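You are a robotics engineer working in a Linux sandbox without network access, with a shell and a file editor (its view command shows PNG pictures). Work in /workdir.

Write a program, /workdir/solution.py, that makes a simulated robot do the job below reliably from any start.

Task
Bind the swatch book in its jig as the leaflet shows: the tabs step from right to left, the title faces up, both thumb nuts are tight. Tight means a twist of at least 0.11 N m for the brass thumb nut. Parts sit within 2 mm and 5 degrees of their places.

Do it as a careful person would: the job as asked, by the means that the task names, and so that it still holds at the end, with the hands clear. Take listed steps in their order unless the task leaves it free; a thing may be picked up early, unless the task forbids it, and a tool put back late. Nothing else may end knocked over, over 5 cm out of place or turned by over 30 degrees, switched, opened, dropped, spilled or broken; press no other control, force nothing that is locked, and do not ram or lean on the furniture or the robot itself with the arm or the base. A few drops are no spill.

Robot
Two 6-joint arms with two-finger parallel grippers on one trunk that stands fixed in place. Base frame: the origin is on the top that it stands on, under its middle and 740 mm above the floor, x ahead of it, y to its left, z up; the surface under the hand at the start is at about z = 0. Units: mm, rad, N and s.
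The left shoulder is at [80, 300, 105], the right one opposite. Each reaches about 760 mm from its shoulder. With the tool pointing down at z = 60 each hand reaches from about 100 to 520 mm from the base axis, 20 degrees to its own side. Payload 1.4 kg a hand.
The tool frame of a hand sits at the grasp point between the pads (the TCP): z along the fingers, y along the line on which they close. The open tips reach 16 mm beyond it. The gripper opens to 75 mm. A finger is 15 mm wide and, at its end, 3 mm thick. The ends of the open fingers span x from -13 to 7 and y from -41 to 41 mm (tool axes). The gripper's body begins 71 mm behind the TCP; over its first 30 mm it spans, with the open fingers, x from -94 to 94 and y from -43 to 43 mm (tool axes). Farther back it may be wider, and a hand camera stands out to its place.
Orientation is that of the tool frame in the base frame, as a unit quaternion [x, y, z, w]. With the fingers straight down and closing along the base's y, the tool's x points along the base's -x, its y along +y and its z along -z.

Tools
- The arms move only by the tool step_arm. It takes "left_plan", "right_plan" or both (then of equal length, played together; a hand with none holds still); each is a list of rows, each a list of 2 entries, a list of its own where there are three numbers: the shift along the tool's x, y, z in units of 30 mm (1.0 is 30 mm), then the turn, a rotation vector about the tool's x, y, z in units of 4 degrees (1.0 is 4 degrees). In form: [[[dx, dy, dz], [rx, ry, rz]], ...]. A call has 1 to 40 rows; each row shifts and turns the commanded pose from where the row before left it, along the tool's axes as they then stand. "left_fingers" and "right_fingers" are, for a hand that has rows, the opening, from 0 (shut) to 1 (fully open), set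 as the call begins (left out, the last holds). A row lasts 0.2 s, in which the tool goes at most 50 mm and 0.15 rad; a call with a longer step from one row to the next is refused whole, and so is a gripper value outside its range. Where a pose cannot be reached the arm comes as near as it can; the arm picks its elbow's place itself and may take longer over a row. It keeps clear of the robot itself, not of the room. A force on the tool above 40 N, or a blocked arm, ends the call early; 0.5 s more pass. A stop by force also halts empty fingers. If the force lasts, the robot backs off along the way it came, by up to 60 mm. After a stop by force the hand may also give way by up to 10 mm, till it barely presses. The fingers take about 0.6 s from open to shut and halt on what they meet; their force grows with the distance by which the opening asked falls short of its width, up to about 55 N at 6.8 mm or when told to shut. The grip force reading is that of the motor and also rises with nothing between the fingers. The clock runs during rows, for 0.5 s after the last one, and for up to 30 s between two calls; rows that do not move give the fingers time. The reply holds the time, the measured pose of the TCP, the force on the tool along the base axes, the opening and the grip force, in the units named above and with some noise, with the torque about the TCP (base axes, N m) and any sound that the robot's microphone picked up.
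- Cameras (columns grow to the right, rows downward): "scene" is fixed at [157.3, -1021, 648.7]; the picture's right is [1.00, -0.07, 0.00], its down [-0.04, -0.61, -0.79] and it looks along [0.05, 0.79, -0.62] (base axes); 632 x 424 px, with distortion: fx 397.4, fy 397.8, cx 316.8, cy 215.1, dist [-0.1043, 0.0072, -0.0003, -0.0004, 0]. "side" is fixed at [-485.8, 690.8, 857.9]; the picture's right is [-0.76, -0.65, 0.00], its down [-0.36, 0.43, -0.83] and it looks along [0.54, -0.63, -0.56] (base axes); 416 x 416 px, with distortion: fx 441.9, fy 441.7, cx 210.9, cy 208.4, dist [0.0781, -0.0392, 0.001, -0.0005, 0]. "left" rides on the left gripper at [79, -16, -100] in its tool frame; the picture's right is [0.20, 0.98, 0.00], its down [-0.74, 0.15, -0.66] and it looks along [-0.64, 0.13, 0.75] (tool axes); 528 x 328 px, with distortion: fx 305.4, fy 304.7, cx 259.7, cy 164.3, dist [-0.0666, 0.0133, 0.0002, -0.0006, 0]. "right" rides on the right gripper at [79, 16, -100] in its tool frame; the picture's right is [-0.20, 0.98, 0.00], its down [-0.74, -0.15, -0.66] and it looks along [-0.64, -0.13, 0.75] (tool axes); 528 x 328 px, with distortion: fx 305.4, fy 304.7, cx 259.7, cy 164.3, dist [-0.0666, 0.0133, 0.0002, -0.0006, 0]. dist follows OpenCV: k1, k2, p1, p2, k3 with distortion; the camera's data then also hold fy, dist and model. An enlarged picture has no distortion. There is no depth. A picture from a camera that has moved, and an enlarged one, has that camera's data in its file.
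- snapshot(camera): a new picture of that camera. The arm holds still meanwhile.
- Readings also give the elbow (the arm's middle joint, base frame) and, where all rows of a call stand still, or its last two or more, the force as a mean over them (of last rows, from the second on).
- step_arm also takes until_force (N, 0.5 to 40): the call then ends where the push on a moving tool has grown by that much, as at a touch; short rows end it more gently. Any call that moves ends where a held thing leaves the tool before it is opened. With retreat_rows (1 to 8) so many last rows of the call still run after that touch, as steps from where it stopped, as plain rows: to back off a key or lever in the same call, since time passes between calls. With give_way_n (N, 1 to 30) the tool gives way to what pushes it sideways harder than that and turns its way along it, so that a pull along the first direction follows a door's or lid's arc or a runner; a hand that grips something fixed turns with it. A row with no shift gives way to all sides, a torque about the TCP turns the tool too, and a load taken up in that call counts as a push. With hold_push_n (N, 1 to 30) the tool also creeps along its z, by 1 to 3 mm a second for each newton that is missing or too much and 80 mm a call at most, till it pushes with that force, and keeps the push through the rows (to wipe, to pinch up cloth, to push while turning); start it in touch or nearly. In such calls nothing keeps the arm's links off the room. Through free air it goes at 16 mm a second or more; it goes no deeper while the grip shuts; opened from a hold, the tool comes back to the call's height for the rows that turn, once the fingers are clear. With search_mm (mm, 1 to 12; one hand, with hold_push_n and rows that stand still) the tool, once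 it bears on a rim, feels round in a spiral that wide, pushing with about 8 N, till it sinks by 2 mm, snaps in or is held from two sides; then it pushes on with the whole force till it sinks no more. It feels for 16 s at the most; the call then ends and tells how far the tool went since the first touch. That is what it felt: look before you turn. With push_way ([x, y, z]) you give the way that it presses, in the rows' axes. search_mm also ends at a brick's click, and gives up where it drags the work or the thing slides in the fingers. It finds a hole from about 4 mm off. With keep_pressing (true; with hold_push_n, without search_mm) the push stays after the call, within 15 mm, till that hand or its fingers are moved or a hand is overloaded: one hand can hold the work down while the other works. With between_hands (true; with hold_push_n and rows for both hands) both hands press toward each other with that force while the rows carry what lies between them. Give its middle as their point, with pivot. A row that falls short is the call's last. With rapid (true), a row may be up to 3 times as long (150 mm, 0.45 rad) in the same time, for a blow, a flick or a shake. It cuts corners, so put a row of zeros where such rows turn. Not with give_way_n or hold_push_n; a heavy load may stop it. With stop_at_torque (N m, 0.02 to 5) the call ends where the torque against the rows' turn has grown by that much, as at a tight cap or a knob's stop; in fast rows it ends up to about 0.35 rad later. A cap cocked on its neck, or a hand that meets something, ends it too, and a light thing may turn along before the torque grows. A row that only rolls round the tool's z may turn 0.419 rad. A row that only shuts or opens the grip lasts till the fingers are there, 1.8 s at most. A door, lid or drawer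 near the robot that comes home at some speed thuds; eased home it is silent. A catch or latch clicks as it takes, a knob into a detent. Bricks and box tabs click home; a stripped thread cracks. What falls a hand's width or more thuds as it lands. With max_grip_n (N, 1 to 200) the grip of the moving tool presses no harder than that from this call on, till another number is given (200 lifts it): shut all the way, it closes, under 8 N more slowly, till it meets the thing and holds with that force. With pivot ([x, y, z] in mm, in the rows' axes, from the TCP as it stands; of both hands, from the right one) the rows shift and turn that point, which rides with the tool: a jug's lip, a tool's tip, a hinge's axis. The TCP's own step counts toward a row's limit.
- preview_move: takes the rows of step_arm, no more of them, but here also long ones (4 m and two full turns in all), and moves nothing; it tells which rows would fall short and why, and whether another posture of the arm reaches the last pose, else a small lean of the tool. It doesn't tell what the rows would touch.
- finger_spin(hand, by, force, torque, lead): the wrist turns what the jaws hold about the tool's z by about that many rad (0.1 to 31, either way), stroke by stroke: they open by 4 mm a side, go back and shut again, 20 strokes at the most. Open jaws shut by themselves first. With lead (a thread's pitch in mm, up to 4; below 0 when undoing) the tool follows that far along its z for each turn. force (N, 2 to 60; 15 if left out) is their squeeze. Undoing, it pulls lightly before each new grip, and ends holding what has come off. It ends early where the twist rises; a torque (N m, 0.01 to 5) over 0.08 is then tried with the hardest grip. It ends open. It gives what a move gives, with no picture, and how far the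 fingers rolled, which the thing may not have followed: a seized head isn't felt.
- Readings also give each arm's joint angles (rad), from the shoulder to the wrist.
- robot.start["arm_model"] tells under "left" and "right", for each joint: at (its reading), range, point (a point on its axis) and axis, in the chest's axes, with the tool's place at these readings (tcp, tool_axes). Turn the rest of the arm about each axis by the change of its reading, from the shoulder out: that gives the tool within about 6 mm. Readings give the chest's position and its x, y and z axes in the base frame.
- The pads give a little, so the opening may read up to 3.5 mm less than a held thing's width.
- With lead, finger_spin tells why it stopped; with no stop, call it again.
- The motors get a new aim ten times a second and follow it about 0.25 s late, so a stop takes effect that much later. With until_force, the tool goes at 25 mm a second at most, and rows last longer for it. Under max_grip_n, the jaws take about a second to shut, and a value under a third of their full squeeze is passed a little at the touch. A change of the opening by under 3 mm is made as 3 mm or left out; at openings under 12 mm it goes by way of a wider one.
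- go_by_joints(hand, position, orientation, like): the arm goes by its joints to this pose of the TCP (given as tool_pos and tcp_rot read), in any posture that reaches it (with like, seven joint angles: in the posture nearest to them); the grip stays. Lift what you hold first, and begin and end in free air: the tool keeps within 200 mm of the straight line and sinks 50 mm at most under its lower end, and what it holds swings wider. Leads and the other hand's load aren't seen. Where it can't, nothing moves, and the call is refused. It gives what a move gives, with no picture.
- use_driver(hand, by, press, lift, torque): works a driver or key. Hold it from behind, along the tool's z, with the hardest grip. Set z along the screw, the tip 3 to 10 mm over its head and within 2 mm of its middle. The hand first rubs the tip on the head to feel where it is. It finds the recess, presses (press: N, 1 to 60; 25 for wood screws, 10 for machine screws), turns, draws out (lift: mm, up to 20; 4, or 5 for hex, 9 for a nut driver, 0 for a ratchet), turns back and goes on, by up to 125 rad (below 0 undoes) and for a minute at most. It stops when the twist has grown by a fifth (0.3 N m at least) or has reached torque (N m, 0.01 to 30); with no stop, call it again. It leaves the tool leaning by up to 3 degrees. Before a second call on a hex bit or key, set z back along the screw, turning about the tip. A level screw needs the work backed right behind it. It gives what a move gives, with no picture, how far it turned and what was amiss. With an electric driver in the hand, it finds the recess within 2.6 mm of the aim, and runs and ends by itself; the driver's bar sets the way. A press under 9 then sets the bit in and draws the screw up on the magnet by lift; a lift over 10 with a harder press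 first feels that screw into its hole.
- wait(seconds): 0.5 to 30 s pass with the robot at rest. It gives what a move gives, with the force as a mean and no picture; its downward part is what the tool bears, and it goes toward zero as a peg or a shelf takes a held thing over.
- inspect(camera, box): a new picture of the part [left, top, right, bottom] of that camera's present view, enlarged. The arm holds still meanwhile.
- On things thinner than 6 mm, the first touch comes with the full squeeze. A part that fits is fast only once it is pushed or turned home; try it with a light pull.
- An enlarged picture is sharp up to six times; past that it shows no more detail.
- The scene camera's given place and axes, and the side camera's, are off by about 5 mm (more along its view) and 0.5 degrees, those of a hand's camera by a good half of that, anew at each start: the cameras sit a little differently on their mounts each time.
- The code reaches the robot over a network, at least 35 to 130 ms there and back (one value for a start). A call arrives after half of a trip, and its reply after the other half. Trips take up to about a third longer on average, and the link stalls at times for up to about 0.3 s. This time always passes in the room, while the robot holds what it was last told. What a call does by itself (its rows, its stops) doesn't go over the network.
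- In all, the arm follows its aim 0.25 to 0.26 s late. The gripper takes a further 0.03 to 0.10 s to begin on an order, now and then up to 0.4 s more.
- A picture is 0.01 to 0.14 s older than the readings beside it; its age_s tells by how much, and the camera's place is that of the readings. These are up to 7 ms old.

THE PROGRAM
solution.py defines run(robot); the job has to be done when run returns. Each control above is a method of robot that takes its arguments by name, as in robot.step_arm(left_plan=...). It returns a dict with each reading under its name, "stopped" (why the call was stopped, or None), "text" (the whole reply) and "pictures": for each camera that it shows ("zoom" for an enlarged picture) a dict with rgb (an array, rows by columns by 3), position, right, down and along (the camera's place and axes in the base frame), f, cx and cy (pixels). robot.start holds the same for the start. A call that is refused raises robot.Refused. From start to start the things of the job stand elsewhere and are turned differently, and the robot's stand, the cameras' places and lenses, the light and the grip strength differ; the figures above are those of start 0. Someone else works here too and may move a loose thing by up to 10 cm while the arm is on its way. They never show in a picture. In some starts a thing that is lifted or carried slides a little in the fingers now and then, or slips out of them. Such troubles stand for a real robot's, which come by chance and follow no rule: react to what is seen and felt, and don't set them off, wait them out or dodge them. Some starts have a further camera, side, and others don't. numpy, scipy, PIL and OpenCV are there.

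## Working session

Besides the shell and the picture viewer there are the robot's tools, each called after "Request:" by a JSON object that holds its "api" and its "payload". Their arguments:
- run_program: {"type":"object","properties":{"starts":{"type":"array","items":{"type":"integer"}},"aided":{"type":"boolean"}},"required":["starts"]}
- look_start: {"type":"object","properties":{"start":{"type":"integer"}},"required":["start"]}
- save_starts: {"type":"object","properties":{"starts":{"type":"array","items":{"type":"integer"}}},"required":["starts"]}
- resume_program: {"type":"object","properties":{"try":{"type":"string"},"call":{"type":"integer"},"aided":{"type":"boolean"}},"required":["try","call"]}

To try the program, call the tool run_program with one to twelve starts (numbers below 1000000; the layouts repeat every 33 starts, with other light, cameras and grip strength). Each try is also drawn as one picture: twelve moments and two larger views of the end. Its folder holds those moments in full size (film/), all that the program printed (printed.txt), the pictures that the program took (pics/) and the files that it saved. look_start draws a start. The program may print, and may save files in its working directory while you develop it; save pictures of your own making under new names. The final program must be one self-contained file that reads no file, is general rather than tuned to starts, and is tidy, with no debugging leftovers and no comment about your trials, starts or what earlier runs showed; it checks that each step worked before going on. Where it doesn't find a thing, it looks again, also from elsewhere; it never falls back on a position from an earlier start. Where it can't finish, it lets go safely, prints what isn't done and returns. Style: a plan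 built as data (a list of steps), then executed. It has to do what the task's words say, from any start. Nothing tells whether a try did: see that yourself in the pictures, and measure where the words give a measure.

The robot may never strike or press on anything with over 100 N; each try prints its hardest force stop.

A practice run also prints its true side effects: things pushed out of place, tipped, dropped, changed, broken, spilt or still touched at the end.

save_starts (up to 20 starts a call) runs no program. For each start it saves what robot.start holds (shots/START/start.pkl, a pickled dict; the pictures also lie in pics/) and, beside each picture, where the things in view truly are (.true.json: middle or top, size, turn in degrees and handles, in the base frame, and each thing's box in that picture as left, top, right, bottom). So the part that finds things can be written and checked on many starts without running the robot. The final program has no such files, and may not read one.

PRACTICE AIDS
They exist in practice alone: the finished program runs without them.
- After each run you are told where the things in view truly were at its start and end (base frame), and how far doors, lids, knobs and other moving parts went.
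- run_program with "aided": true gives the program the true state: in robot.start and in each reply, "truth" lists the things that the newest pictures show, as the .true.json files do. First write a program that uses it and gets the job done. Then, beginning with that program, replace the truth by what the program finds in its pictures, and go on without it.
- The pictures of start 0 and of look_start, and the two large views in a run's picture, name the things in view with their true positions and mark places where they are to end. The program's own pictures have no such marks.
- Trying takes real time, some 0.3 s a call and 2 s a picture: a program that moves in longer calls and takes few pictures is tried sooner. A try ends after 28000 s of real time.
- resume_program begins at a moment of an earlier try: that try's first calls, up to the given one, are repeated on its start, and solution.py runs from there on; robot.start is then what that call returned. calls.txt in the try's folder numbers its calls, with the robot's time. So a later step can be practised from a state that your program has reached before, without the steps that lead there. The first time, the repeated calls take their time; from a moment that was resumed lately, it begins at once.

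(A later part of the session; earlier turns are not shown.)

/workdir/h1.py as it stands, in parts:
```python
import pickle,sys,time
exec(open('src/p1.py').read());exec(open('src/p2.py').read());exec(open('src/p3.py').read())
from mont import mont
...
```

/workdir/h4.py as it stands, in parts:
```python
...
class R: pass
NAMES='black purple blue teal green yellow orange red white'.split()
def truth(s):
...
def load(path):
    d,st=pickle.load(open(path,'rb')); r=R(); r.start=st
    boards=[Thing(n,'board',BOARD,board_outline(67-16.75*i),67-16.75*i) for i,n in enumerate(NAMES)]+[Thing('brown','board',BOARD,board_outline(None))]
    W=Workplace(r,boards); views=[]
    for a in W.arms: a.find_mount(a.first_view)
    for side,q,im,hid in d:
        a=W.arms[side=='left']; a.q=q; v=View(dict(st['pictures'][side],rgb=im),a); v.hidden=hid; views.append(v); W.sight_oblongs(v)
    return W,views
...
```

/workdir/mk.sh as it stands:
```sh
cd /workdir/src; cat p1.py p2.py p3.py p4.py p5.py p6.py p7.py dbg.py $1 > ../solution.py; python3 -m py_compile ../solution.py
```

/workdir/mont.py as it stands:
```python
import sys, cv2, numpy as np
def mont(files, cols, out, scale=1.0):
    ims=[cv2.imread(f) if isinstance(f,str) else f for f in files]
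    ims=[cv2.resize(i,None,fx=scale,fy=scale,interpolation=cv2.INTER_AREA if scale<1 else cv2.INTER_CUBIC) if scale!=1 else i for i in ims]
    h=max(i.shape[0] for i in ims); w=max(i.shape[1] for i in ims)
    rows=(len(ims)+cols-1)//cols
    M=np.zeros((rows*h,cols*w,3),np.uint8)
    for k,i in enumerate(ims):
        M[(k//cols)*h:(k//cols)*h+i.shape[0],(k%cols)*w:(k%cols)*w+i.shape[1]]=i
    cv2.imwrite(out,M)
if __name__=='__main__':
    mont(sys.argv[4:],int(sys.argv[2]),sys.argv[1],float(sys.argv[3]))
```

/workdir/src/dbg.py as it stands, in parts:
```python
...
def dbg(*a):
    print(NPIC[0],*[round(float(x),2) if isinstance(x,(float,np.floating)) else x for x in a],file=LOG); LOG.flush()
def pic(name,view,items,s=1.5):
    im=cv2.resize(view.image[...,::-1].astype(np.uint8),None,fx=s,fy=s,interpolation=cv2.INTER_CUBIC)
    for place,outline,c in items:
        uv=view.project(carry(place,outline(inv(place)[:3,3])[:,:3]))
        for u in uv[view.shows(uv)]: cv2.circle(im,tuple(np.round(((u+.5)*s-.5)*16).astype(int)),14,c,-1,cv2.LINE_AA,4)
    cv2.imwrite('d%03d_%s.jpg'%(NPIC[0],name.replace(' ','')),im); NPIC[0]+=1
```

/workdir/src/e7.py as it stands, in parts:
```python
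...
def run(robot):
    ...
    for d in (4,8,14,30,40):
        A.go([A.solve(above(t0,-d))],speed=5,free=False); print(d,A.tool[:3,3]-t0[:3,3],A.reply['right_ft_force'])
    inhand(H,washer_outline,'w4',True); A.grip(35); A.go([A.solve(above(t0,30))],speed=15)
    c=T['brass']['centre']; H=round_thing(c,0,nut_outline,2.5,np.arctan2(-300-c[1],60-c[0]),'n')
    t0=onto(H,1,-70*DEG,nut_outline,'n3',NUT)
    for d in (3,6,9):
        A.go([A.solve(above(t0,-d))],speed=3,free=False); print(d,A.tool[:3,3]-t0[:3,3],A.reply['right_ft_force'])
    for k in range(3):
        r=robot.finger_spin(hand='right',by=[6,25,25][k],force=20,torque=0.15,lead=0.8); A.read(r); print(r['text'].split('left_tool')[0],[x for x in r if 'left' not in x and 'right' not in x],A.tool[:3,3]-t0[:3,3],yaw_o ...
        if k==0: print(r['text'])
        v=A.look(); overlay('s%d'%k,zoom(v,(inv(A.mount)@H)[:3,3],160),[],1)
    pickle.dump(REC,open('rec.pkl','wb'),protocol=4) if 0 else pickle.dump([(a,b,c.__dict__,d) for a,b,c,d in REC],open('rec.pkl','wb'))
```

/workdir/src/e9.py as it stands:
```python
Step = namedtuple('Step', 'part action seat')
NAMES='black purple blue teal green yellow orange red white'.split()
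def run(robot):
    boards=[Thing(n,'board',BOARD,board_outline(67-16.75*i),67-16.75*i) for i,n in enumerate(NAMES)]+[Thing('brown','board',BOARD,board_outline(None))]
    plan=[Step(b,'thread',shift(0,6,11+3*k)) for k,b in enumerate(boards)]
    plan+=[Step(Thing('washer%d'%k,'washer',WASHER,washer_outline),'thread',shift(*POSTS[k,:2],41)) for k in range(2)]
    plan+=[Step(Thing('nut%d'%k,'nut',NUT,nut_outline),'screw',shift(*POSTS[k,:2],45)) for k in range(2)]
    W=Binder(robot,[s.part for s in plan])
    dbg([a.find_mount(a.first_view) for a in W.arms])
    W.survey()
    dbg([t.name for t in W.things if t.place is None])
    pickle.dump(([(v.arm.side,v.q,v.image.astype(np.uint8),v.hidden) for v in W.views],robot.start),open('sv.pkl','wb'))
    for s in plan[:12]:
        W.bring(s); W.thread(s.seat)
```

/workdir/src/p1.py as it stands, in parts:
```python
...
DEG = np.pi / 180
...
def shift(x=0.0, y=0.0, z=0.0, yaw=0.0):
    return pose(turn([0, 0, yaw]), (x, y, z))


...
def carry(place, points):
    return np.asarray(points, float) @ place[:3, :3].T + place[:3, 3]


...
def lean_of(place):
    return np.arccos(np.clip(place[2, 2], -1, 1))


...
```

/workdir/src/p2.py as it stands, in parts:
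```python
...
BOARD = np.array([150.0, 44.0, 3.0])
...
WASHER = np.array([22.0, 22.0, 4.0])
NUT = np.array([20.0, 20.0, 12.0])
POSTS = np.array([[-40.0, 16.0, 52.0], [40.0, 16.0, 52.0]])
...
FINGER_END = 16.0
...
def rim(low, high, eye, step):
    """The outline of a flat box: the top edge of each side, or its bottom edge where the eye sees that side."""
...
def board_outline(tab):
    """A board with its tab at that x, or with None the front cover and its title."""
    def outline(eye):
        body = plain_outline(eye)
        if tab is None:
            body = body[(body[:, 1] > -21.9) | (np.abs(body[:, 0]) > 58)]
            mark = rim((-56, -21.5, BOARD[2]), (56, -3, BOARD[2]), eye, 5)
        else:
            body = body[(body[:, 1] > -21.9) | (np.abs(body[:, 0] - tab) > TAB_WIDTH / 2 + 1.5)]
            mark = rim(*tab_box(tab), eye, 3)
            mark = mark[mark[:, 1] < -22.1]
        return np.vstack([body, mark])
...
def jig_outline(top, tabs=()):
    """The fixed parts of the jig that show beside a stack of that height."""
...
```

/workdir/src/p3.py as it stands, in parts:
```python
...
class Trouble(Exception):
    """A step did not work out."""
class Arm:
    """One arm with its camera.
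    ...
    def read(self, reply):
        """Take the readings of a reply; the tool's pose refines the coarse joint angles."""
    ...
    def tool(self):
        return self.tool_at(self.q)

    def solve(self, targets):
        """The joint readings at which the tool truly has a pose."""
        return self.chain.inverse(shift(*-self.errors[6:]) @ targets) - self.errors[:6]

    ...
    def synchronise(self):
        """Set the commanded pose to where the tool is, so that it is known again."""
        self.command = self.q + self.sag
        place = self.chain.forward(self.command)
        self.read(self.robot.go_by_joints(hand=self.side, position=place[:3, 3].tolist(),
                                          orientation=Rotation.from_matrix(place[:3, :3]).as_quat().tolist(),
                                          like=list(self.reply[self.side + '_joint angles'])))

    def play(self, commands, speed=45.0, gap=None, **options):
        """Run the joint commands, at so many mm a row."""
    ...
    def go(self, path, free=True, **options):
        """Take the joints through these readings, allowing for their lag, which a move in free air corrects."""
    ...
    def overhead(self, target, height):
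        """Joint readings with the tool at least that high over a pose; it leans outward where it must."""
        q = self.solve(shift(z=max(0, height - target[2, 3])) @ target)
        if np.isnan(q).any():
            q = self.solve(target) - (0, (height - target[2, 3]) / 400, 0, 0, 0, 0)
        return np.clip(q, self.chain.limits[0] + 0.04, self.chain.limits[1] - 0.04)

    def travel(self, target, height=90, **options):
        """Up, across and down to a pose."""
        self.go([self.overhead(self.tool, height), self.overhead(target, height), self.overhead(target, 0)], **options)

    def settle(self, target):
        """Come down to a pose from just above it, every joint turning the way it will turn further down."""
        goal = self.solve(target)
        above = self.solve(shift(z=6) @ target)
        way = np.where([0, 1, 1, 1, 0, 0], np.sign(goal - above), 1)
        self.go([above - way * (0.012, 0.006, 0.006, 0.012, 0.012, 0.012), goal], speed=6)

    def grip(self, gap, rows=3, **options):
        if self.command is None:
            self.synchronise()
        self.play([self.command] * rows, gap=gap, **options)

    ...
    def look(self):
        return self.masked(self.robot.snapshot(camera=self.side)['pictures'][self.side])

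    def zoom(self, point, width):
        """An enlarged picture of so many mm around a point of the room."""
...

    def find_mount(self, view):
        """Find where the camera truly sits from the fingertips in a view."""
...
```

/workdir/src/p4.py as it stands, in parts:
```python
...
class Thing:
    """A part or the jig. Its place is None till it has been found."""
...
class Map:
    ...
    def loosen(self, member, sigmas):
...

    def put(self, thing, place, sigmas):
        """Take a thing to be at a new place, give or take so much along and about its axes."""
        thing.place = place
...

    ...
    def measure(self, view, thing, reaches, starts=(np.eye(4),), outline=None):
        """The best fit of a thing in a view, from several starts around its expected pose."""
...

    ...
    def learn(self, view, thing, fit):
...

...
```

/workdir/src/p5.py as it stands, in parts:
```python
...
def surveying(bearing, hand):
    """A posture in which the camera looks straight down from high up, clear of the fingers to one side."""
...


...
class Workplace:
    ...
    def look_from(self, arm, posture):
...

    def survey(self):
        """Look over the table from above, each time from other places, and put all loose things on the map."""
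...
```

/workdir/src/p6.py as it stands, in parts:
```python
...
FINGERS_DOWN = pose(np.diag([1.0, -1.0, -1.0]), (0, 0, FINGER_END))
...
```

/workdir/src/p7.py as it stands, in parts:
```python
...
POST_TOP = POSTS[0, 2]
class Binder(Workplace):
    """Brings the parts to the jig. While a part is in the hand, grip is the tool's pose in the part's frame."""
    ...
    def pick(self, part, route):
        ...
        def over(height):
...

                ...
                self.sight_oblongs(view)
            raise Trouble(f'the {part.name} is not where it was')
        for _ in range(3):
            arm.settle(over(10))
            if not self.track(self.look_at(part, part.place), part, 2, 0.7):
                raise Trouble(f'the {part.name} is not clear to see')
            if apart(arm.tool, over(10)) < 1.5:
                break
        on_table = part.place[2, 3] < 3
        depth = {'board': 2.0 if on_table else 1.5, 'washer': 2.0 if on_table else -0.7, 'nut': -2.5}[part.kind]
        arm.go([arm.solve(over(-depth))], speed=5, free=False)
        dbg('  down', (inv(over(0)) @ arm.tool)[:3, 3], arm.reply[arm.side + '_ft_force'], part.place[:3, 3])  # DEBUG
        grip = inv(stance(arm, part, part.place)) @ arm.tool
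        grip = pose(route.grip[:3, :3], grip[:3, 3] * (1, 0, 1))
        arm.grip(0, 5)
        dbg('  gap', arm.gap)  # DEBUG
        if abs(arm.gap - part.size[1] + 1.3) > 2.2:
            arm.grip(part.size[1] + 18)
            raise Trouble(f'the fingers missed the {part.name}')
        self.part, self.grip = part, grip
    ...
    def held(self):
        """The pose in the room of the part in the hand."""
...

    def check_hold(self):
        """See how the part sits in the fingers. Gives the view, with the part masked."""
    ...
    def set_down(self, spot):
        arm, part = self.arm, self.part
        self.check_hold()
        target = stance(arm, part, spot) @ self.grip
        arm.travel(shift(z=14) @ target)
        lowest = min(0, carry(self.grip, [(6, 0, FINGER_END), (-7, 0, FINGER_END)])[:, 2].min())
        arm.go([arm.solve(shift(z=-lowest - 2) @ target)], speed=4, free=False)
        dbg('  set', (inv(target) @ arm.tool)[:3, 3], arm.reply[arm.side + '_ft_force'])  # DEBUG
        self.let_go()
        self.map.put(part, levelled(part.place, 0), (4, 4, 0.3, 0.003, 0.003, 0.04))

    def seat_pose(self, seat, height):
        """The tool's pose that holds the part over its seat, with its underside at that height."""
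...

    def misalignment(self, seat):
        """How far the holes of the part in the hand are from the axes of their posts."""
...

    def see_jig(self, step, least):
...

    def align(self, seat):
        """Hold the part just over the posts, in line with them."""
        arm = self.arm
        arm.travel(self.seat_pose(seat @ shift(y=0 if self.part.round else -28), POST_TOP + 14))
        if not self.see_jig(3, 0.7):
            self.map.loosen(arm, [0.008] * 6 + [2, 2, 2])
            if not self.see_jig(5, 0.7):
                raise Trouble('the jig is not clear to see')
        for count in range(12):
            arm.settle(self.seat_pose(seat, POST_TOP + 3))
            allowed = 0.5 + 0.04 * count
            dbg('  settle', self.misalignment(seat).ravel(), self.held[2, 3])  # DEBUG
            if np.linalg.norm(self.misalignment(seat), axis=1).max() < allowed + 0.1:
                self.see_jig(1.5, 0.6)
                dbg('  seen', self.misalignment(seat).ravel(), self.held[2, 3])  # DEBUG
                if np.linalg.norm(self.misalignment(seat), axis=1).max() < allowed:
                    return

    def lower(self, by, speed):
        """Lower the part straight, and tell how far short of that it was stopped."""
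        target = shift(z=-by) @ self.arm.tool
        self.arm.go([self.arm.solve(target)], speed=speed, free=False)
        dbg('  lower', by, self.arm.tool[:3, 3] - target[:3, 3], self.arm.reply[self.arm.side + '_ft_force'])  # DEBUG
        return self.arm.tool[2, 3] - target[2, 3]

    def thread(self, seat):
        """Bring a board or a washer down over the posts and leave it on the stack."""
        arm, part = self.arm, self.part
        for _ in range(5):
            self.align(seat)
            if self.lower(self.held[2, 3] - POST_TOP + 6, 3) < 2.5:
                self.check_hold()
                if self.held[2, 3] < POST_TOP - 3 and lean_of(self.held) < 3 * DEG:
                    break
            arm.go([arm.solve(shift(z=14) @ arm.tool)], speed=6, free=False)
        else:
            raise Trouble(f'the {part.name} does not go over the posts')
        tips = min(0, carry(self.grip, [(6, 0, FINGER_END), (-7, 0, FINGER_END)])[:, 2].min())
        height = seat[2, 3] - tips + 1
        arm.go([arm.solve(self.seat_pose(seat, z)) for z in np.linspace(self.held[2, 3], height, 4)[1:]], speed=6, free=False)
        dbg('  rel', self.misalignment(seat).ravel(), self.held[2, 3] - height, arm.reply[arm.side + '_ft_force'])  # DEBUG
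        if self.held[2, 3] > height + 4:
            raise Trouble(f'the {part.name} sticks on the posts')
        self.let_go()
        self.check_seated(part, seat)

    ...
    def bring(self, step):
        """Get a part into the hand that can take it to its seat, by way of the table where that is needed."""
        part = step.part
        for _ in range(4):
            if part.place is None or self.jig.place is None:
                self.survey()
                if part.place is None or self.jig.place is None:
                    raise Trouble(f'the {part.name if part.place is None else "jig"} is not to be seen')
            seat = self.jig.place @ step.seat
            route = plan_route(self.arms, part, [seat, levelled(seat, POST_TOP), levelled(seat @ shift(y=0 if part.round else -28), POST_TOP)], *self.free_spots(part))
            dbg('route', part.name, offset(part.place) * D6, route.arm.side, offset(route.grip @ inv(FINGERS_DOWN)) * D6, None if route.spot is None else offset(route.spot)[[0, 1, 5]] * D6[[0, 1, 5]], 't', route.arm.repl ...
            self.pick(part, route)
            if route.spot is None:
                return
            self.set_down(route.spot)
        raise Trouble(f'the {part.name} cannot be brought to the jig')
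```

```bash
cd /workdir; python3 - <<'E'
s=open('src/p2.py').read()
s=s.replace("rim((-56, -21.5, BOARD[2]), (56, -3, BOARD[2]), eye, 5)","rim((-55.4, -20.85, BOARD[2]), (55.4, -2.6, BOARD[2]), eye, 5)")
open('src/p2.py','w').write(s)
s=open('src/p3.py').read()
s=s.replace('''    def grip(self, gap''','''    def creep(self, target, speed=4):
        """A short move that carries on from the last one: each joint keeps the lag that it has."""
        change = self.solve(target) - self.q
        if np.isnan(change).any():
            raise Trouble(f'the {self.side} arm cannot reach that far')
        if self.command is None:
            self.synchronise()
        way = np.where(np.abs(change) > 0.005, np.sign(change), self.way)
        step = np.where(way * change > 0, change, 0) + (way - self.way) * self.friction
        self.way = way
        self.play([self.command + step], speed)

    def sink(self, target, give=4.0):
        """Go down to a pose in short moves. Where something holds the tool back by so many mm, stop and tell so."""
        held_back = 0.0
        while (height := self.tool[2, 3] - target[2, 3]) > 0.5:
            aim = height - np.clip(0.6 * height, min(height, 2.5), 6)
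            self.creep(shift(z=aim) @ target)
            held_back = max(0, held_back + self.tool[2, 3] - target[2, 3] - aim)
            dbg('     sink', aim, self.tool[:3, 3] - target[:3, 3], held_back, self.reply[self.side + '_ft_force'])  # DEBUG
            if held_back > give:
                return False
        return True

    def grip(self, gap''')
open('src/p3.py','w').write(s)
s=open('src/p7.py').read()
a=s.index("        on_table = "); b=s.index("        dbg('  down'")
s=s[:a]+'''        on_table = part.place[2, 3] < 3
        depth = -3.5 if part.kind == 'nut' else 1.5 if on_table else 1.0 if part.kind == 'board' else -0.7
        arm.sink(over(-depth), give=3)
'''+s[b:]
s=s.replace('''        lowest = min(0, carry(self.grip, [(6, 0, FINGER_END), (-7, 0, FINGER_END)])[:, 2].min())
        arm.go([arm.solve(shift(z=-lowest - 2) @ target)], speed=4, free=False)
''','''        arm.sink(shift(z=-12) @ target)
''').replace("arm.travel(shift(z=14) @ target)","arm.travel(shift(z=18) @ target)")
a=s.index("    def align(self"); b=s.index("        tips = min(0")
s=s[:a]+'''    def align(self, seat):
        """Hold the part just over the posts, in line with them."""
        arm = self.arm
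        arm.travel(self.seat_pose(seat @ shift(y=0 if self.part.round else -42), POST_TOP + 14))
        if not self.see_jig(4, 0.72):
            self.map.loosen(arm, [0.008] * 6 + [2, 2, 2])
            if not self.see_jig(7, 0.7):
                raise Trouble('the jig is not clear to see')
        for count in range(12):
            arm.settle(self.seat_pose(seat, POST_TOP + 3))
            allowed = 0.6 + 0.04 * count
            dbg('  settle', self.misalignment(seat).ravel(), self.held[2, 3])  # DEBUG
            if np.linalg.norm(self.misalignment(seat), axis=1).max() < allowed + 0.2:
                self.see_jig(2, 0.62)
                dbg('  seen', self.misalignment(seat).ravel(), self.held[2, 3])  # DEBUG
                if np.linalg.norm(self.misalignment(seat), axis=1).max() < allowed:
                    return

    def lower(self, height, give=4.0):
        """Lower the part straight till its underside is at that height; tell if it got there."""
        return self.arm.sink(shift(z=height - self.held[2, 3]) @ self.arm.tool, give)

    def thread(self, seat):
        """Bring a board or a washer down over the posts and leave it on the stack."""
        arm, part = self.arm, self.part
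        for _ in range(5):
            self.align(seat)
            if self.lower(POST_TOP - 6):
                self.check_hold()
                if self.held[2, 3] < POST_TOP - 3 and lean_of(self.held) < 3 * DEG:
                    break
            arm.go([arm.solve(shift(z=14) @ arm.tool)], speed=6, free=False)
        else:
            raise Trouble(f'the {part.name} does not go over the posts')
'''+s[b:]
s=s.replace('''        height = seat[2, 3] - tips + 1
        arm.go([arm.solve(self.seat_pose(seat, z)) for z in np.linspace(self.held[2, 3], height, 4)[1:]], speed=6, free=False)
''','''        height = seat[2, 3] - tips + 2
        self.lower(height, give=8)
''')
s=s.replace("seat @ shift(y=0 if part.round else -28)","seat @ shift(y=0 if part.round else -42)")
open('src/p7.py','w').write(s)
E
cat > src/e10.py <<'E'
Step = namedtuple('Step', 'part action seat')
NAMES='black purple blue teal green yellow orange red white'.split()
def run(robot):
    boards=[Thing(n,'board',BOARD,board_outline(67-16.75*i),67-16.75*i) for i,n in enumerate(NAMES)]+[Thing('brown','board',BOARD,board_outline(None))]
    plan=[Step(b,'thread',shift(0,6,11+3*k)) for k,b in enumerate(boards)]
    plan+=[Step(Thing('washer%d'%k,'washer',WASHER,washer_outline),'thread',shift(*POSTS[k,:2],41)) for k in range(2)]
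    plan+=[Step(Thing('nut%d'%k,'nut',NUT,nut_outline),'screw',shift(*POSTS[k,:2],45)) for k in range(2)]
    st=pickle.load(open('/workdir/shots/0/start.pkl','rb')); print(list(robot.start))
    now=robot.start; robot.start=st
    W=Binder(robot,[s.part for s in plan])
    for a in W.arms: a.find_mount(a.first_view); a.read(now)
    W.arms[1].parked=True
    for b,s in zip(boards,plan): b.loose=False; W.stack.append((b.tab,s.seat[2,3]))
    W.jig.outline=jig_outline(41,W.stack[:-1])
    W.map.put(W.jig,shift(264,-220,0,-np.pi/2),(.1,.1,.1,.001,.001,.001))
    A=W.arms[0]
    for k,p in enumerate((surveying(1.0,1),surveying(1.4,1))):
        W.look_from(A,p); v=A.look()
        f=W.map.measure(v,W.jig,(8,4,2,1),[shift(x,y) for x in range(-40,41,8) for y in range(-40,41,8)]); print(f.share,f.count); 
        if f.share>.7: W.map.learn(v,W.jig,f)
    W.survey()
    for s in plan[10:12]:
        W.bring(s); W.thread(s.seat)
    s=plan[12]; W.bring(s); W.align(s.seat); A=W.arm
    dbg(W.lower(44),W.held[:3,3]); W.check_hold()
    for k in range(3):
        r=robot.finger_spin(hand=A.side,by=[3,25,25][k],force=20,torque=0.15,lead=0.8); A.read(r); dbg(r['stopped'],r['text'].split('left_tool')[0],r['fingers rolled'],W.held[:3,3],A.gap)
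        if k==0: dbg(r['text'])
        pic('s',A.zoom(W.held[:3,3],80),[])
E
sh mk.sh e10.py; tail -22 runs/013_start0/calls.txt
```

```text
326 595.7 s step_arm
327 597.3 s step_arm
328 601.5 s step_arm
329 601.6 s snapshot
330 604.6 s step_arm
331 607.2 s step_arm
332 607.3 s snapshot
333 608.8 s step_arm
334 608.9 s snapshot
335 610.1 s step_arm
336 611.7 s step_arm
337 613.4 s step_arm
338 613.4 s snapshot
339 619.3 s step_arm
340 619.4 s inspect
341 622.3 s step_arm
342 622.4 s inspect
343 625.0 s step_arm
344 625.0 s inspect
345 626.3 s step_arm
346 628.1 s step_arm
347 630.1 s step_arm
```

Request:
{"api": "resume_program", "payload": {"try": "013_start0", "call": 337}}

```text
start 0: the program crashed; ended at 718 s after 52 calls; force stops 0; side effects: none; picture: runs/014_start0/film.png
truly, at the start (base frame, mm): black swatch board middle [169.0, -523.0, 14.0], turned -177.0 degrees; purple swatch board middle [241.0, 141.0, 14.0], turned 169.0 degrees; blue swatch board middle [349.0, -447.0, 14.0], turned 2.0 degrees; teal swatch board middle [415.0, 94.0, 14.0], turned -10.0 degrees; green swatch board middle [169.0, -437.0, 14.0], turned -179.0 degrees; yellow swatch board middle [257.0, 226.0, 14.0], turned 171.0 degrees; orange swatch board middle [350.0, -533.0, 14.0], turned -1.0 degrees; red swatch board middle [221.0, 45.0, 14.0], turned -13.0 degrees; white swatch board middle [171.0, -621.0, 14.0], turned 0.0 degrees; brown front cover middle [433.0, 184.0, 14.0], turned -13.0 degrees; silver washer middle [350.0, 25.0, 14.0], turned -101.0 degrees; silver washer middle [301.0, -613.0, 14.0], turned -89.0 degrees; brass thumb nut middle [517.0, -100.0, 6.0], turned -174.0 degrees; brass thumb nut middle [510.0, -355.0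, 6.0], turned -109.0 degrees; back cover middle [264.0, -220.0, 30.0], turned -90.0 degrees; slatted rest middle [328.0, 118.0, 6.0], turned -101.0 degrees
truly, at the end (base frame, mm): black swatch board middle [264.0, -219.0, 12.0], turned -90.0 degrees; purple swatch board middle [264.0, -219.0, 15.0], turned -91.0 degrees; blue swatch board middle [264.0, -220.0, 18.0], turned -90.0 degrees; teal swatch board middle [263.0, -220.0, 21.0], turned -90.0 degrees; green swatch board middle [263.0, -219.0, 24.0], turned -90.0 degrees; yellow swatch board middle [263.0, -219.0, 27.0], turned -90.0 degrees; orange swatch board middle [263.0, -219.0, 30.0], turned -90.0 degrees; red swatch board middle [263.0, -219.0, 33.0], turned -90.0 degrees; white swatch board middle [264.0, -219.0, 36.0], turned -90.0 degrees; brown front cover middle [270.0, -220.0, 39.0], turned -90.0 degrees; silver washer middle [350.0, 25.0, 14.0], turned -101.0 degrees; silver washer middle [301.0, -613.0, 14.0], turned -89.0 degrees; brass thumb nut middle [517.0, -100.0, 6.0], turned -174.0 degrees; brass thumb nut middle [510.0, -355.0, 6.0], turned -109.0 degrees; back cover middle [264.0, -220.0, 30.0], turned -90.0 degrees; green furniture middle [220.0, 675.0, 6.0], turned -2.0 degrees
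['stopped', 'text', 'time_s', 'left_tool_pos', 'left_tcp_rot', 'left_ft_force', 'left_wrist_torque', 'left_finger_gap', 'left_grasp_force', 'left_joint angles', 'left_elbow', 'right_tool_pos', 'right_tcp_rot', 'right_ft_force', 'right_wrist_torque', 'right_finger_gap', 'right_grasp_force', 'right_joint angles', 'right_elbow', "right joints allow a turn about the tool's z of", 'chest position', 'chest axes', 'pictures', 'arm_model']
0.7675438596491229 175
0.8792270531400966 182
Traceback (most recent call last):
  File "solution.py", line 1158, in run
    W.bring(s); W.thread(s.seat)
    ~~~~~~~^^^
  File "solution.py", line 1116, in bring
    self.pick(part, route)
    ~~~~~~~~~^^^^^^^^^^^^^
  File "solution.py", line 971, in pick
    raise Trouble(f'the {part.name} is not where it was')
<run_path>.Trouble: the washer0 is not where it was
```

```bash
cd /workdir; cut -c1-170 runs/014_start0/log.txt; ls runs/014_start0 runs/014_start0/pics | tail -8;  cd runs/014_start0; python3 ../../mont.py ../../v/m.png 3 0.75 d000* $(ls pics/*.png | tail -2)
```

```text
0 round nut0 [ 513.6  -353.44   -9.16] 1.0 56 [ 511.84 -352.66   -4.62]
0 round nut1 [538.16 -95.09  -2.22] 0.84 47 [538.57 -94.41  -2.24]
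0 round washer0 [ 309.42 -625.76   16.06] 1.0 60 [ 307.01 -626.89   21.51]
0 round washer1 [351.83  29.61   5.36] 1.0 60 [351.66  26.86  11.66]
0 route washer0 [ 307.34 -623.75   11.99   -0.01    0.      0.28] right [0. 0. 0. 0. 0. 0.] None t 714.9
0   track washer0 [0. 0. 0. 0. 0. 0.] 0.00 0 s0 sd [5.63 5.86 6.24] [5.63 5.86 6.24] False
431_zoom.json
431_zoom.png
433_zoom.json
433_zoom.png
436_zoom.json
436_zoom.png
437_right.json
437_right.png
```

View /workdir/v/m.png

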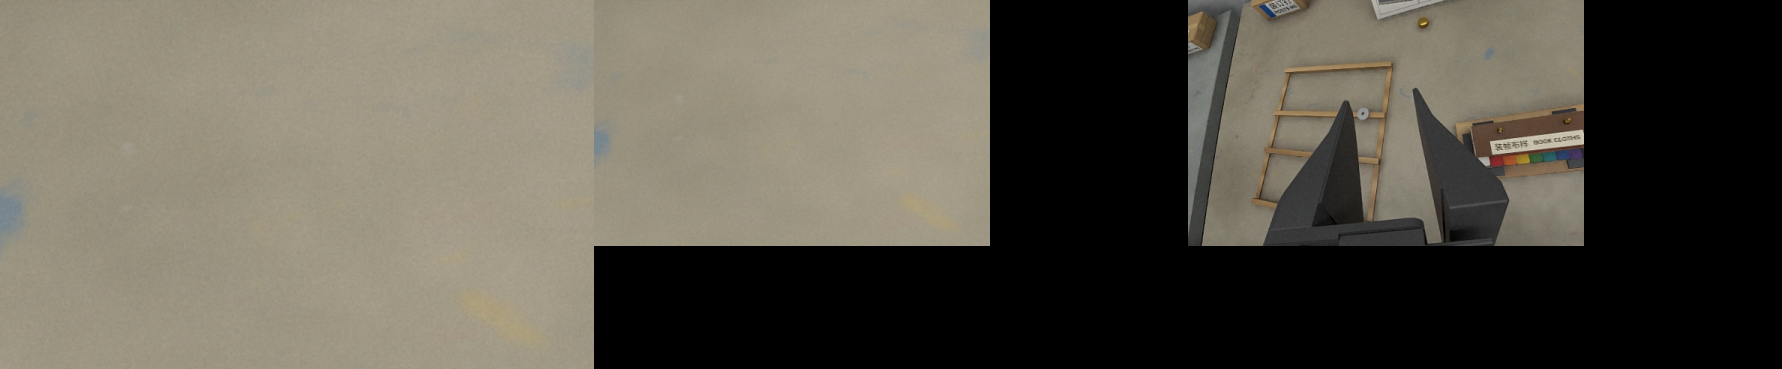

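```bash
cd /workdir; tail -14 runs/014_start0/calls.txt; cat runs/014_start0/pics/436_zoom.json | head -c 600; echo; cat runs/014_start0/pics/433_zoom.json | head -c 600; grep -n "def travel" -A22 src/p3.py | head -5; sed -n '/def play/,/def go/p' src/p3.py
```

```text
376 680.8 s snapshot
377 691.1 s step_arm
378 697.0 s step_arm
379 697.0 s inspect
380 703.7 s step_arm
381 703.8 s inspect
382 711.3 s step_arm
383 711.4 s inspect
384 714.9 s step_arm
385 715.0 s inspect
386 716.4 s step_arm
387 717.6 s step_arm
388 717.7 s inspect
389 717.8 s snapshot
{"position": [216.7, -122.9, 357.4], "right": [-0.0825, -0.9464, -0.3121], "down": [-0.9555, 0.1642, -0.2451], "along": [0.2832, 0.278, -0.9179], "f": 1148.7, "cx": -545.0, "cy": 552.9, "age_s": 0.039}
{"position": [215.4, -121.9, 384.1], "right": [-0.096, -0.9528, -0.2881], "down": [-0.9727, 0.1513, -0.1762], "along": [0.2114, 0.2634, -0.9413], "f": 1808.2, "cx": 429.1, "cy": 329.8, "age_s": 0.025}113:    def travel(self, target, height=90, **options):
114-        """Up, across and down to a pose."""
115-        self.go([self.overhead(self.tool, height), self.overhead(target, height), self.overhead(target, 0)], **options)
116-
117-    def settle(self, target):
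    def play(self, commands, speed=45.0, gap=None, **options):
        """Run the joint commands, at so many mm a row."""
        if self.command is None:
            self.synchronise()
        rows, last = [], self.chain.forward(self.command)
        for command in commands:
            change = command - self.command
            stride = np.abs(self.chain.motion(self.command + change / 2)[1] @ change)
            count = int(1.15 * max(np.linalg.norm(stride[:3]) / speed, np.linalg.norm(stride[3:]) / 0.13, np.abs(change).max() / 0.14)) + 1
            for k in range(count):
                place = self.chain.forward(self.command + change * (k + 1) / count)
                step = offset(inv(last) @ place)
                rows.append([(step[:3] / 30).tolist(), (step[3:] / (4 * DEG)).tolist()])
                last = place
            self.command = command
        if gap is not None:
            options[self.side + '_fingers'] = min(1.0, gap / 75)
        for k in range(0, len(rows), 40):
            self.read(self.robot.step_arm(**{self.side + '_plan': rows[k:k + 40]}, **options))
            if self.reply['stopped']:
                self.command = None
                raise Trouble(f"the {self.side} arm was stopped: {self.reply['stopped']}")

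    def go(self, path, free=True, **options):
```

```bash
cd /workdir; cat > src/e11.py <<'E'
def run(robot):
    st=pickle.load(open('/workdir/shots/0/start.pkl','rb')); now=robot.start; robot.start=st
    A=Arm(robot,'right'); A.read(now); print(A.q, A.overhead(A.tool,90))
    t=shift(307,-623,57,np.arctan2(323,-247))@FINGERS_DOWN
    print(A.overhead(t,90),A.overhead(t,0))
    f=robot.step_arm
    def g(**k):
        r=f(**k); print(len(k['right_plan']),r['stopped'],r['text'][:500]); return r
    robot.step_arm=g
    A.travel(t,gap=40); print(A.q)
E
sh mk.sh e11.py
```

```text
(no output)
```

Request:
{"api": "resume_program", "payload": {"try": "014_start0", "call": 384}}

```text
start 0: the program ran to its end; ended at 724 s after 2 calls; force stops 0; side effects: none; picture: runs/015_start0/film.png
truly, at the start (base frame, mm): black swatch board middle [169.0, -523.0, 14.0], turned -177.0 degrees; purple swatch board middle [241.0, 141.0, 14.0], turned 169.0 degrees; blue swatch board middle [349.0, -447.0, 14.0], turned 2.0 degrees; teal swatch board middle [415.0, 94.0, 14.0], turned -10.0 degrees; green swatch board middle [169.0, -437.0, 14.0], turned -179.0 degrees; yellow swatch board middle [257.0, 226.0, 14.0], turned 171.0 degrees; orange swatch board middle [350.0, -533.0, 14.0], turned -1.0 degrees; red swatch board middle [221.0, 45.0, 14.0], turned -13.0 degrees; white swatch board middle [171.0, -621.0, 14.0], turned 0.0 degrees; brown front cover middle [433.0, 184.0, 14.0], turned -13.0 degrees; silver washer middle [350.0, 25.0, 14.0], turned -101.0 degrees; silver washer middle [301.0, -613.0, 14.0], turned -89.0 degrees; brass thumb nut middle [517.0, -100.0, 6.0], turned -174.0 degrees; brass thumb nut middle [510.0, -355.0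, 6.0], turned -109.0 degrees; back cover middle [264.0, -220.0, 30.0], turned -90.0 degrees; slatted rest middle [328.0, 118.0, 6.0], turned -101.0 degrees
truly, at the end (base frame, mm): black swatch board middle [264.0, -219.0, 12.0], turned -90.0 degrees; purple swatch board middle [264.0, -219.0, 15.0], turned -91.0 degrees; blue swatch board middle [264.0, -220.0, 18.0], turned -90.0 degrees; teal swatch board middle [263.0, -220.0, 21.0], turned -90.0 degrees; green swatch board middle [263.0, -219.0, 24.0], turned -90.0 degrees; yellow swatch board middle [263.0, -219.0, 27.0], turned -90.0 degrees; orange swatch board middle [263.0, -219.0, 30.0], turned -90.0 degrees; red swatch board middle [263.0, -219.0, 33.0], turned -90.0 degrees; white swatch board middle [264.0, -219.0, 36.0], turned -90.0 degrees; brown front cover middle [270.0, -220.0, 39.0], turned -90.0 degrees; silver washer middle [301.0, -613.0, 14.0], turned -89.0 degrees; brass thumb nut middle [517.0, -100.0, 6.0], turned -174.0 degrees; brass thumb nut middle [510.0, -355.0, 6.0], turned -109.0 degrees; slatted rest middle [260.0, -528.0, 6.0], turned -89.0 degrees; green furniture middle [220.0, 675.0, 6.0], turned -2.0 degrees; slatted rest middle [328.0, 118.0, 6.0], turned -101.0 degrees
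[ 1.43 -0.36  1.99  1.17  2.46 -1.84] [ 1.43 -0.36  1.99  1.17  2.46 -1.84]
[-0.92  0.75  0.93  1.46  1.57 -0.  ] [-0.92  0.74  1.01  1.39  1.57 -0.  ]
40 None time_s: 724.4
left_tool_pos: [174.3, 399.7, 168.3]
left_tcp_rot: [-0.341, 0.94, 0.009, 0.014]
left_ft_force: [3.0, 1.3, 1.7]
left_wrist_torque: [-0.03, -0.06, 0.09]
left_finger_gap: 0.0
left_grasp_force: 39.5
left_joint angles: [-0.709, -0.304, 0.0, 1.902, 1.51, 1.576, -0.012]
left_elbow: [15.0, 262.1, 356.9]
right_tool_pos: [303.1, -621.4, 79.9]
right_tcp_rot: [0.449, 0.894, 0.002, 0.002]
right_ft_force: [2.7, -2.9, 1.3]
right_wrist_torque: [0.04, 0.11, 0.07]
right_finger_gap: 40.0
right_grasp_
[-0.93  0.72  1.02  1.4   1.57  0.  ]
```

```bash
cd /workdir; python3 - <<'E'
s=open('src/p3.py').read()
s=s.replace('''            if self.reply['stopped']:
                self.command = None
''','''            extra = [l for l in self.reply['text'].split('\\n') if not l.startswith(('time_s', 'left_', 'right_', 'chest', 'right joints allow', 'left joints allow'))]  # DEBUG
            if extra: dbg('TEXT', self.side, extra, self.q, self.command)  # DEBUG
            if self.reply['stopped']:
                self.command = None
''')
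s=s.replace('''                raise Trouble(f"the {self.side} arm was stopped: {self.reply['stopped']}")
''','''                raise Trouble(f"the {self.side} arm was stopped: {self.reply['stopped']}")
        if np.abs(self.q - self.command).max() > 0.12: dbg('ASTRAY', self.side, self.q, self.command, len(rows))  # DEBUG
''')
open('src/p3.py','w').write(s)
s=open('src/e10.py').read()
s=s.replace("    for s in plan[10:12]:","    return\n    for s in plan[10:12]:")
open('src/e11.py','w').write(s)
E
sh mk.sh e11.py
```

```text
(no output)
```

Request:
{"api": "resume_program", "payload": {"try": "013_start0", "call": 337}}

```text
start 0: the program crashed; ended at 760 s after 70 calls; force stops 1, the hardest at 46 N; side effects: swatch leaflet is still touched; picture: runs/016_start0/film.png
truly, at the start (base frame, mm): black swatch board middle [169.0, -523.0, 14.0], turned -177.0 degrees; purple swatch board middle [241.0, 141.0, 14.0], turned 169.0 degrees; blue swatch board middle [349.0, -447.0, 14.0], turned 2.0 degrees; teal swatch board middle [415.0, 94.0, 14.0], turned -10.0 degrees; green swatch board middle [169.0, -437.0, 14.0], turned -179.0 degrees; yellow swatch board middle [257.0, 226.0, 14.0], turned 171.0 degrees; orange swatch board middle [350.0, -533.0, 14.0], turned -1.0 degrees; red swatch board middle [221.0, 45.0, 14.0], turned -13.0 degrees; white swatch board middle [171.0, -621.0, 14.0], turned 0.0 degrees; brown front cover middle [433.0, 184.0, 14.0], turned -13.0 degrees; silver washer middle [350.0, 25.0, 14.0], turned -101.0 degrees; silver washer middle [301.0, -613.0, 14.0], turned -89.0 degrees; brass thumb nut middle [517.0, -100.0, 6.0], turned -174.0 degrees; brass thumb nut middle [510.0, -355.0, 6.0], turned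 -109.0 degrees; back cover middle [264.0, -220.0, 30.0], turned -90.0 degrees; slatted rest middle [328.0, 118.0, 6.0], turned -101.0 degrees
truly, at the end (base frame, mm): black swatch board middle [264.0, -219.0, 12.0], turned -90.0 degrees; purple swatch board middle [264.0, -219.0, 15.0], turned -91.0 degrees; blue swatch board middle [264.0, -220.0, 18.0], turned -90.0 degrees; teal swatch board middle [263.0, -220.0, 21.0], turned -90.0 degrees; green swatch board middle [263.0, -219.0, 24.0], turned -90.0 degrees; yellow swatch board middle [263.0, -219.0, 27.0], turned -90.0 degrees; orange swatch board middle [263.0, -219.0, 30.0], turned -90.0 degrees; red swatch board middle [263.0, -219.0, 33.0], turned -90.0 degrees; white swatch board middle [264.0, -219.0, 36.0], turned -90.0 degrees; brown front cover middle [270.0, -220.0, 39.0], turned -90.0 degrees; silver washer middle [350.0, 25.0, 14.0], turned -101.0 degrees; silver washer middle [301.0, -613.0, 14.0], turned -89.0 degrees; brass thumb nut middle [517.0, -100.0, 6.0], turned -174.0 degrees; brass thumb nut middle [510.0, -355.0, 6.0], turned -109.0 degrees; leaflet middle [709.0, -231.0, 136.0], turned -90.0 degrees; green furniture middle [220.0, 675.0, 6.0], turned -2.0 degrees
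['stopped', 'text', 'time_s', 'left_tool_pos', 'left_tcp_rot', 'left_ft_force', 'left_wrist_torque', 'left_finger_gap', 'left_grasp_force', 'left_joint angles', 'left_elbow', 'right_tool_pos', 'right_tcp_rot', 'right_ft_force', 'right_wrist_torque', 'right_finger_gap', 'right_grasp_force', 'right_joint angles', 'right_elbow', "right joints allow a turn about the tool's z of", 'chest position', 'chest axes', 'pictures', 'arm_model']
0.7675438596491229 175
0.9130434782608695 189
Traceback (most recent call last):
  File "solution.py", line 1159, in run
    W.survey()
    ~~~~~~~~^^
  File "solution.py", line 795, in survey
    self.sight_rounds(views, [part for part in self.parts if part.kind == kind])
    ~~~~~~~~~~~~~~~~~^^^^^^^^^^^^^^^^^^^^^^^^^^^^^^^^^^^^^^^^^^^^^^^^^^^^^^^^^^^
  File "solution.py", line 868, in sight_rounds
    self.look_from(view.arm, view.q)
    ~~~~~~~~~~~~~~^^^^^^^^^^^^^^^^^^
  File "solution.py", line 774, in look_from
    self.raise_arm(arm, posture, gap=0)
    ~~~~~~~~~~~~~~^^^^^^^^^^^^^^^^^^^^^
  File "solution.py", line 759, in raise_arm
    arm.go(path, **options)
    ~~~~~~^^^^^^^^^^^^^^^^^
  File "solution.py", line 475, in go
    self.play(commands, **options)
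    ~~~~~~~~~^^^^^^^^^^^^^^^^^^^^^
  File "solution.py", line 461, in play
    raise Trouble(f"the {self.side} arm was stopped: {self.reply['stopped']}")
<run_path>.Trouble: the right arm was stopped: stopped in row 13 (right hand): the force on the tool passed its limit at 46 N (the readings are from after the stop); the commanded pose is now the measured one
```

```bash
cd /workdir; cut -c1-500 runs/016_start0/log.txt | head -20
```

```text
0 round nut0 [ 511.63 -354.69   -6.03] 0.95 53 [ 509.65 -353.3    -1.08]
0 round nut1 [517.88 -98.6  -11.38] 0.88 49 [519.6  -96.37 -16.76]
0 TEXT right ['right hand out of reach, approached as far as the arm can: row 14 (row 14: joint 4 at its end (1 is at the shoulder); short by 12.0 mm and 0.105 rad)'] [ 0.57 -0.1   1.61  1.53  1.73 -0.31] [ 0.49 -0.05  1.54  1.57  0.85  1.57]
0 ASTRAY right [ 0.57 -0.1   1.61  1.53  1.73 -0.31] [ 0.49 -0.05  1.54  1.57  0.85  1.57] 32
0 round nut1 [530.05 -92.65 -11.55] 0.0 0 [530.05 -92.65 -11.55]
0 TEXT right ['right hand out of reach, approached as far as the arm can: row 1 (row 1: joint 4 at its end (1 is at the shoulder); short by 27.0 mm and 0.105 rad)'] [ 0.57 -0.1   1.61  1.53  1.72 -0.3 ] [ 0.13 -0.11  1.56  1.48  0.83  1.62]
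0 ASTRAY right [ 0.57 -0.1   1.61  1.53  1.72 -0.3 ] [ 0.13 -0.11  1.56  1.48  0.83  1.62] 4
0 round nut1 [530.8  -92.44  -5.59] 0.0 0 [530.8  -92.44  -5.59]
0 TEXT right ["right hand out of reach, approached as far as the arm can: row 12 (row 12: the arm can't take that pose from this posture; short by 19.0 mm and 0.052 rad)"] [ 0.43  0.6   0.3   1.44  1.43 -0.99] [-0.73 -0.31  1.91  1.47  1.52  0.05]
0 ASTRAY right [ 0.43  0.6   0.3   1.44  1.43 -0.99] [-0.73 -0.31  1.91  1.47  1.52  0.05] 13
0 round nut1 [ 526.43 -334.4   -22.19] 0.88 49 [ 525.07 -335.05  -21.9 ]
0 round nut1 [518.92 -90.89 -35.06] 0.88 49 [514.85 -89.47 -30.94]
0 TEXT right ['right hand out of reach, approached as far as the arm can: row 11 (row 11: joint 6 at its end (1 is at the shoulder); short by 3.0 mm and 0.07 rad)'] [ 0.56 -0.1   1.64  0.65  1.51 -2.03] [ 1.   -0.13  1.63  1.54  2.29 -1.56]
0 ASTRAY right [ 0.56 -0.1   1.64  0.65  1.51 -2.03] [ 1.   -0.13  1.63  1.54  2.29 -1.56] 30
0 round nut1 [ 514.37 -100.92   -8.2 ] 0.61 34 [517.75 -99.15  -3.46]
0 ASTRAY right [-0.08  0.5   1.57  1.09  0.88  0.25] [-0.73 -0.33  1.91  1.55  1.6   0.07] 30
0 round nut1 [ 522.55 -345.39  -27.79] 0.64 36 [ 529.28 -364.75  -40.05]
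0 round nut1 [522.11 -92.51 -22.54] 0.88 49 [524.65 -88.14 -20.52]
0 round nut1 [523.03 -83.63 -20.04] 0.95 53 [523.53 -85.43 -19.54]
0 TEXT right ['right hand out of reach, approached as far as the arm can: row 6 (row 6: joint 4 at its end (1 is at the shoulder); short by 32.0 mm and 0.087 rad)'] [0.06 1.14 0.33 1.46 0.49 0.3 ] [ 0.14 -0.14  1.62  1.57  0.84  1.64]
```

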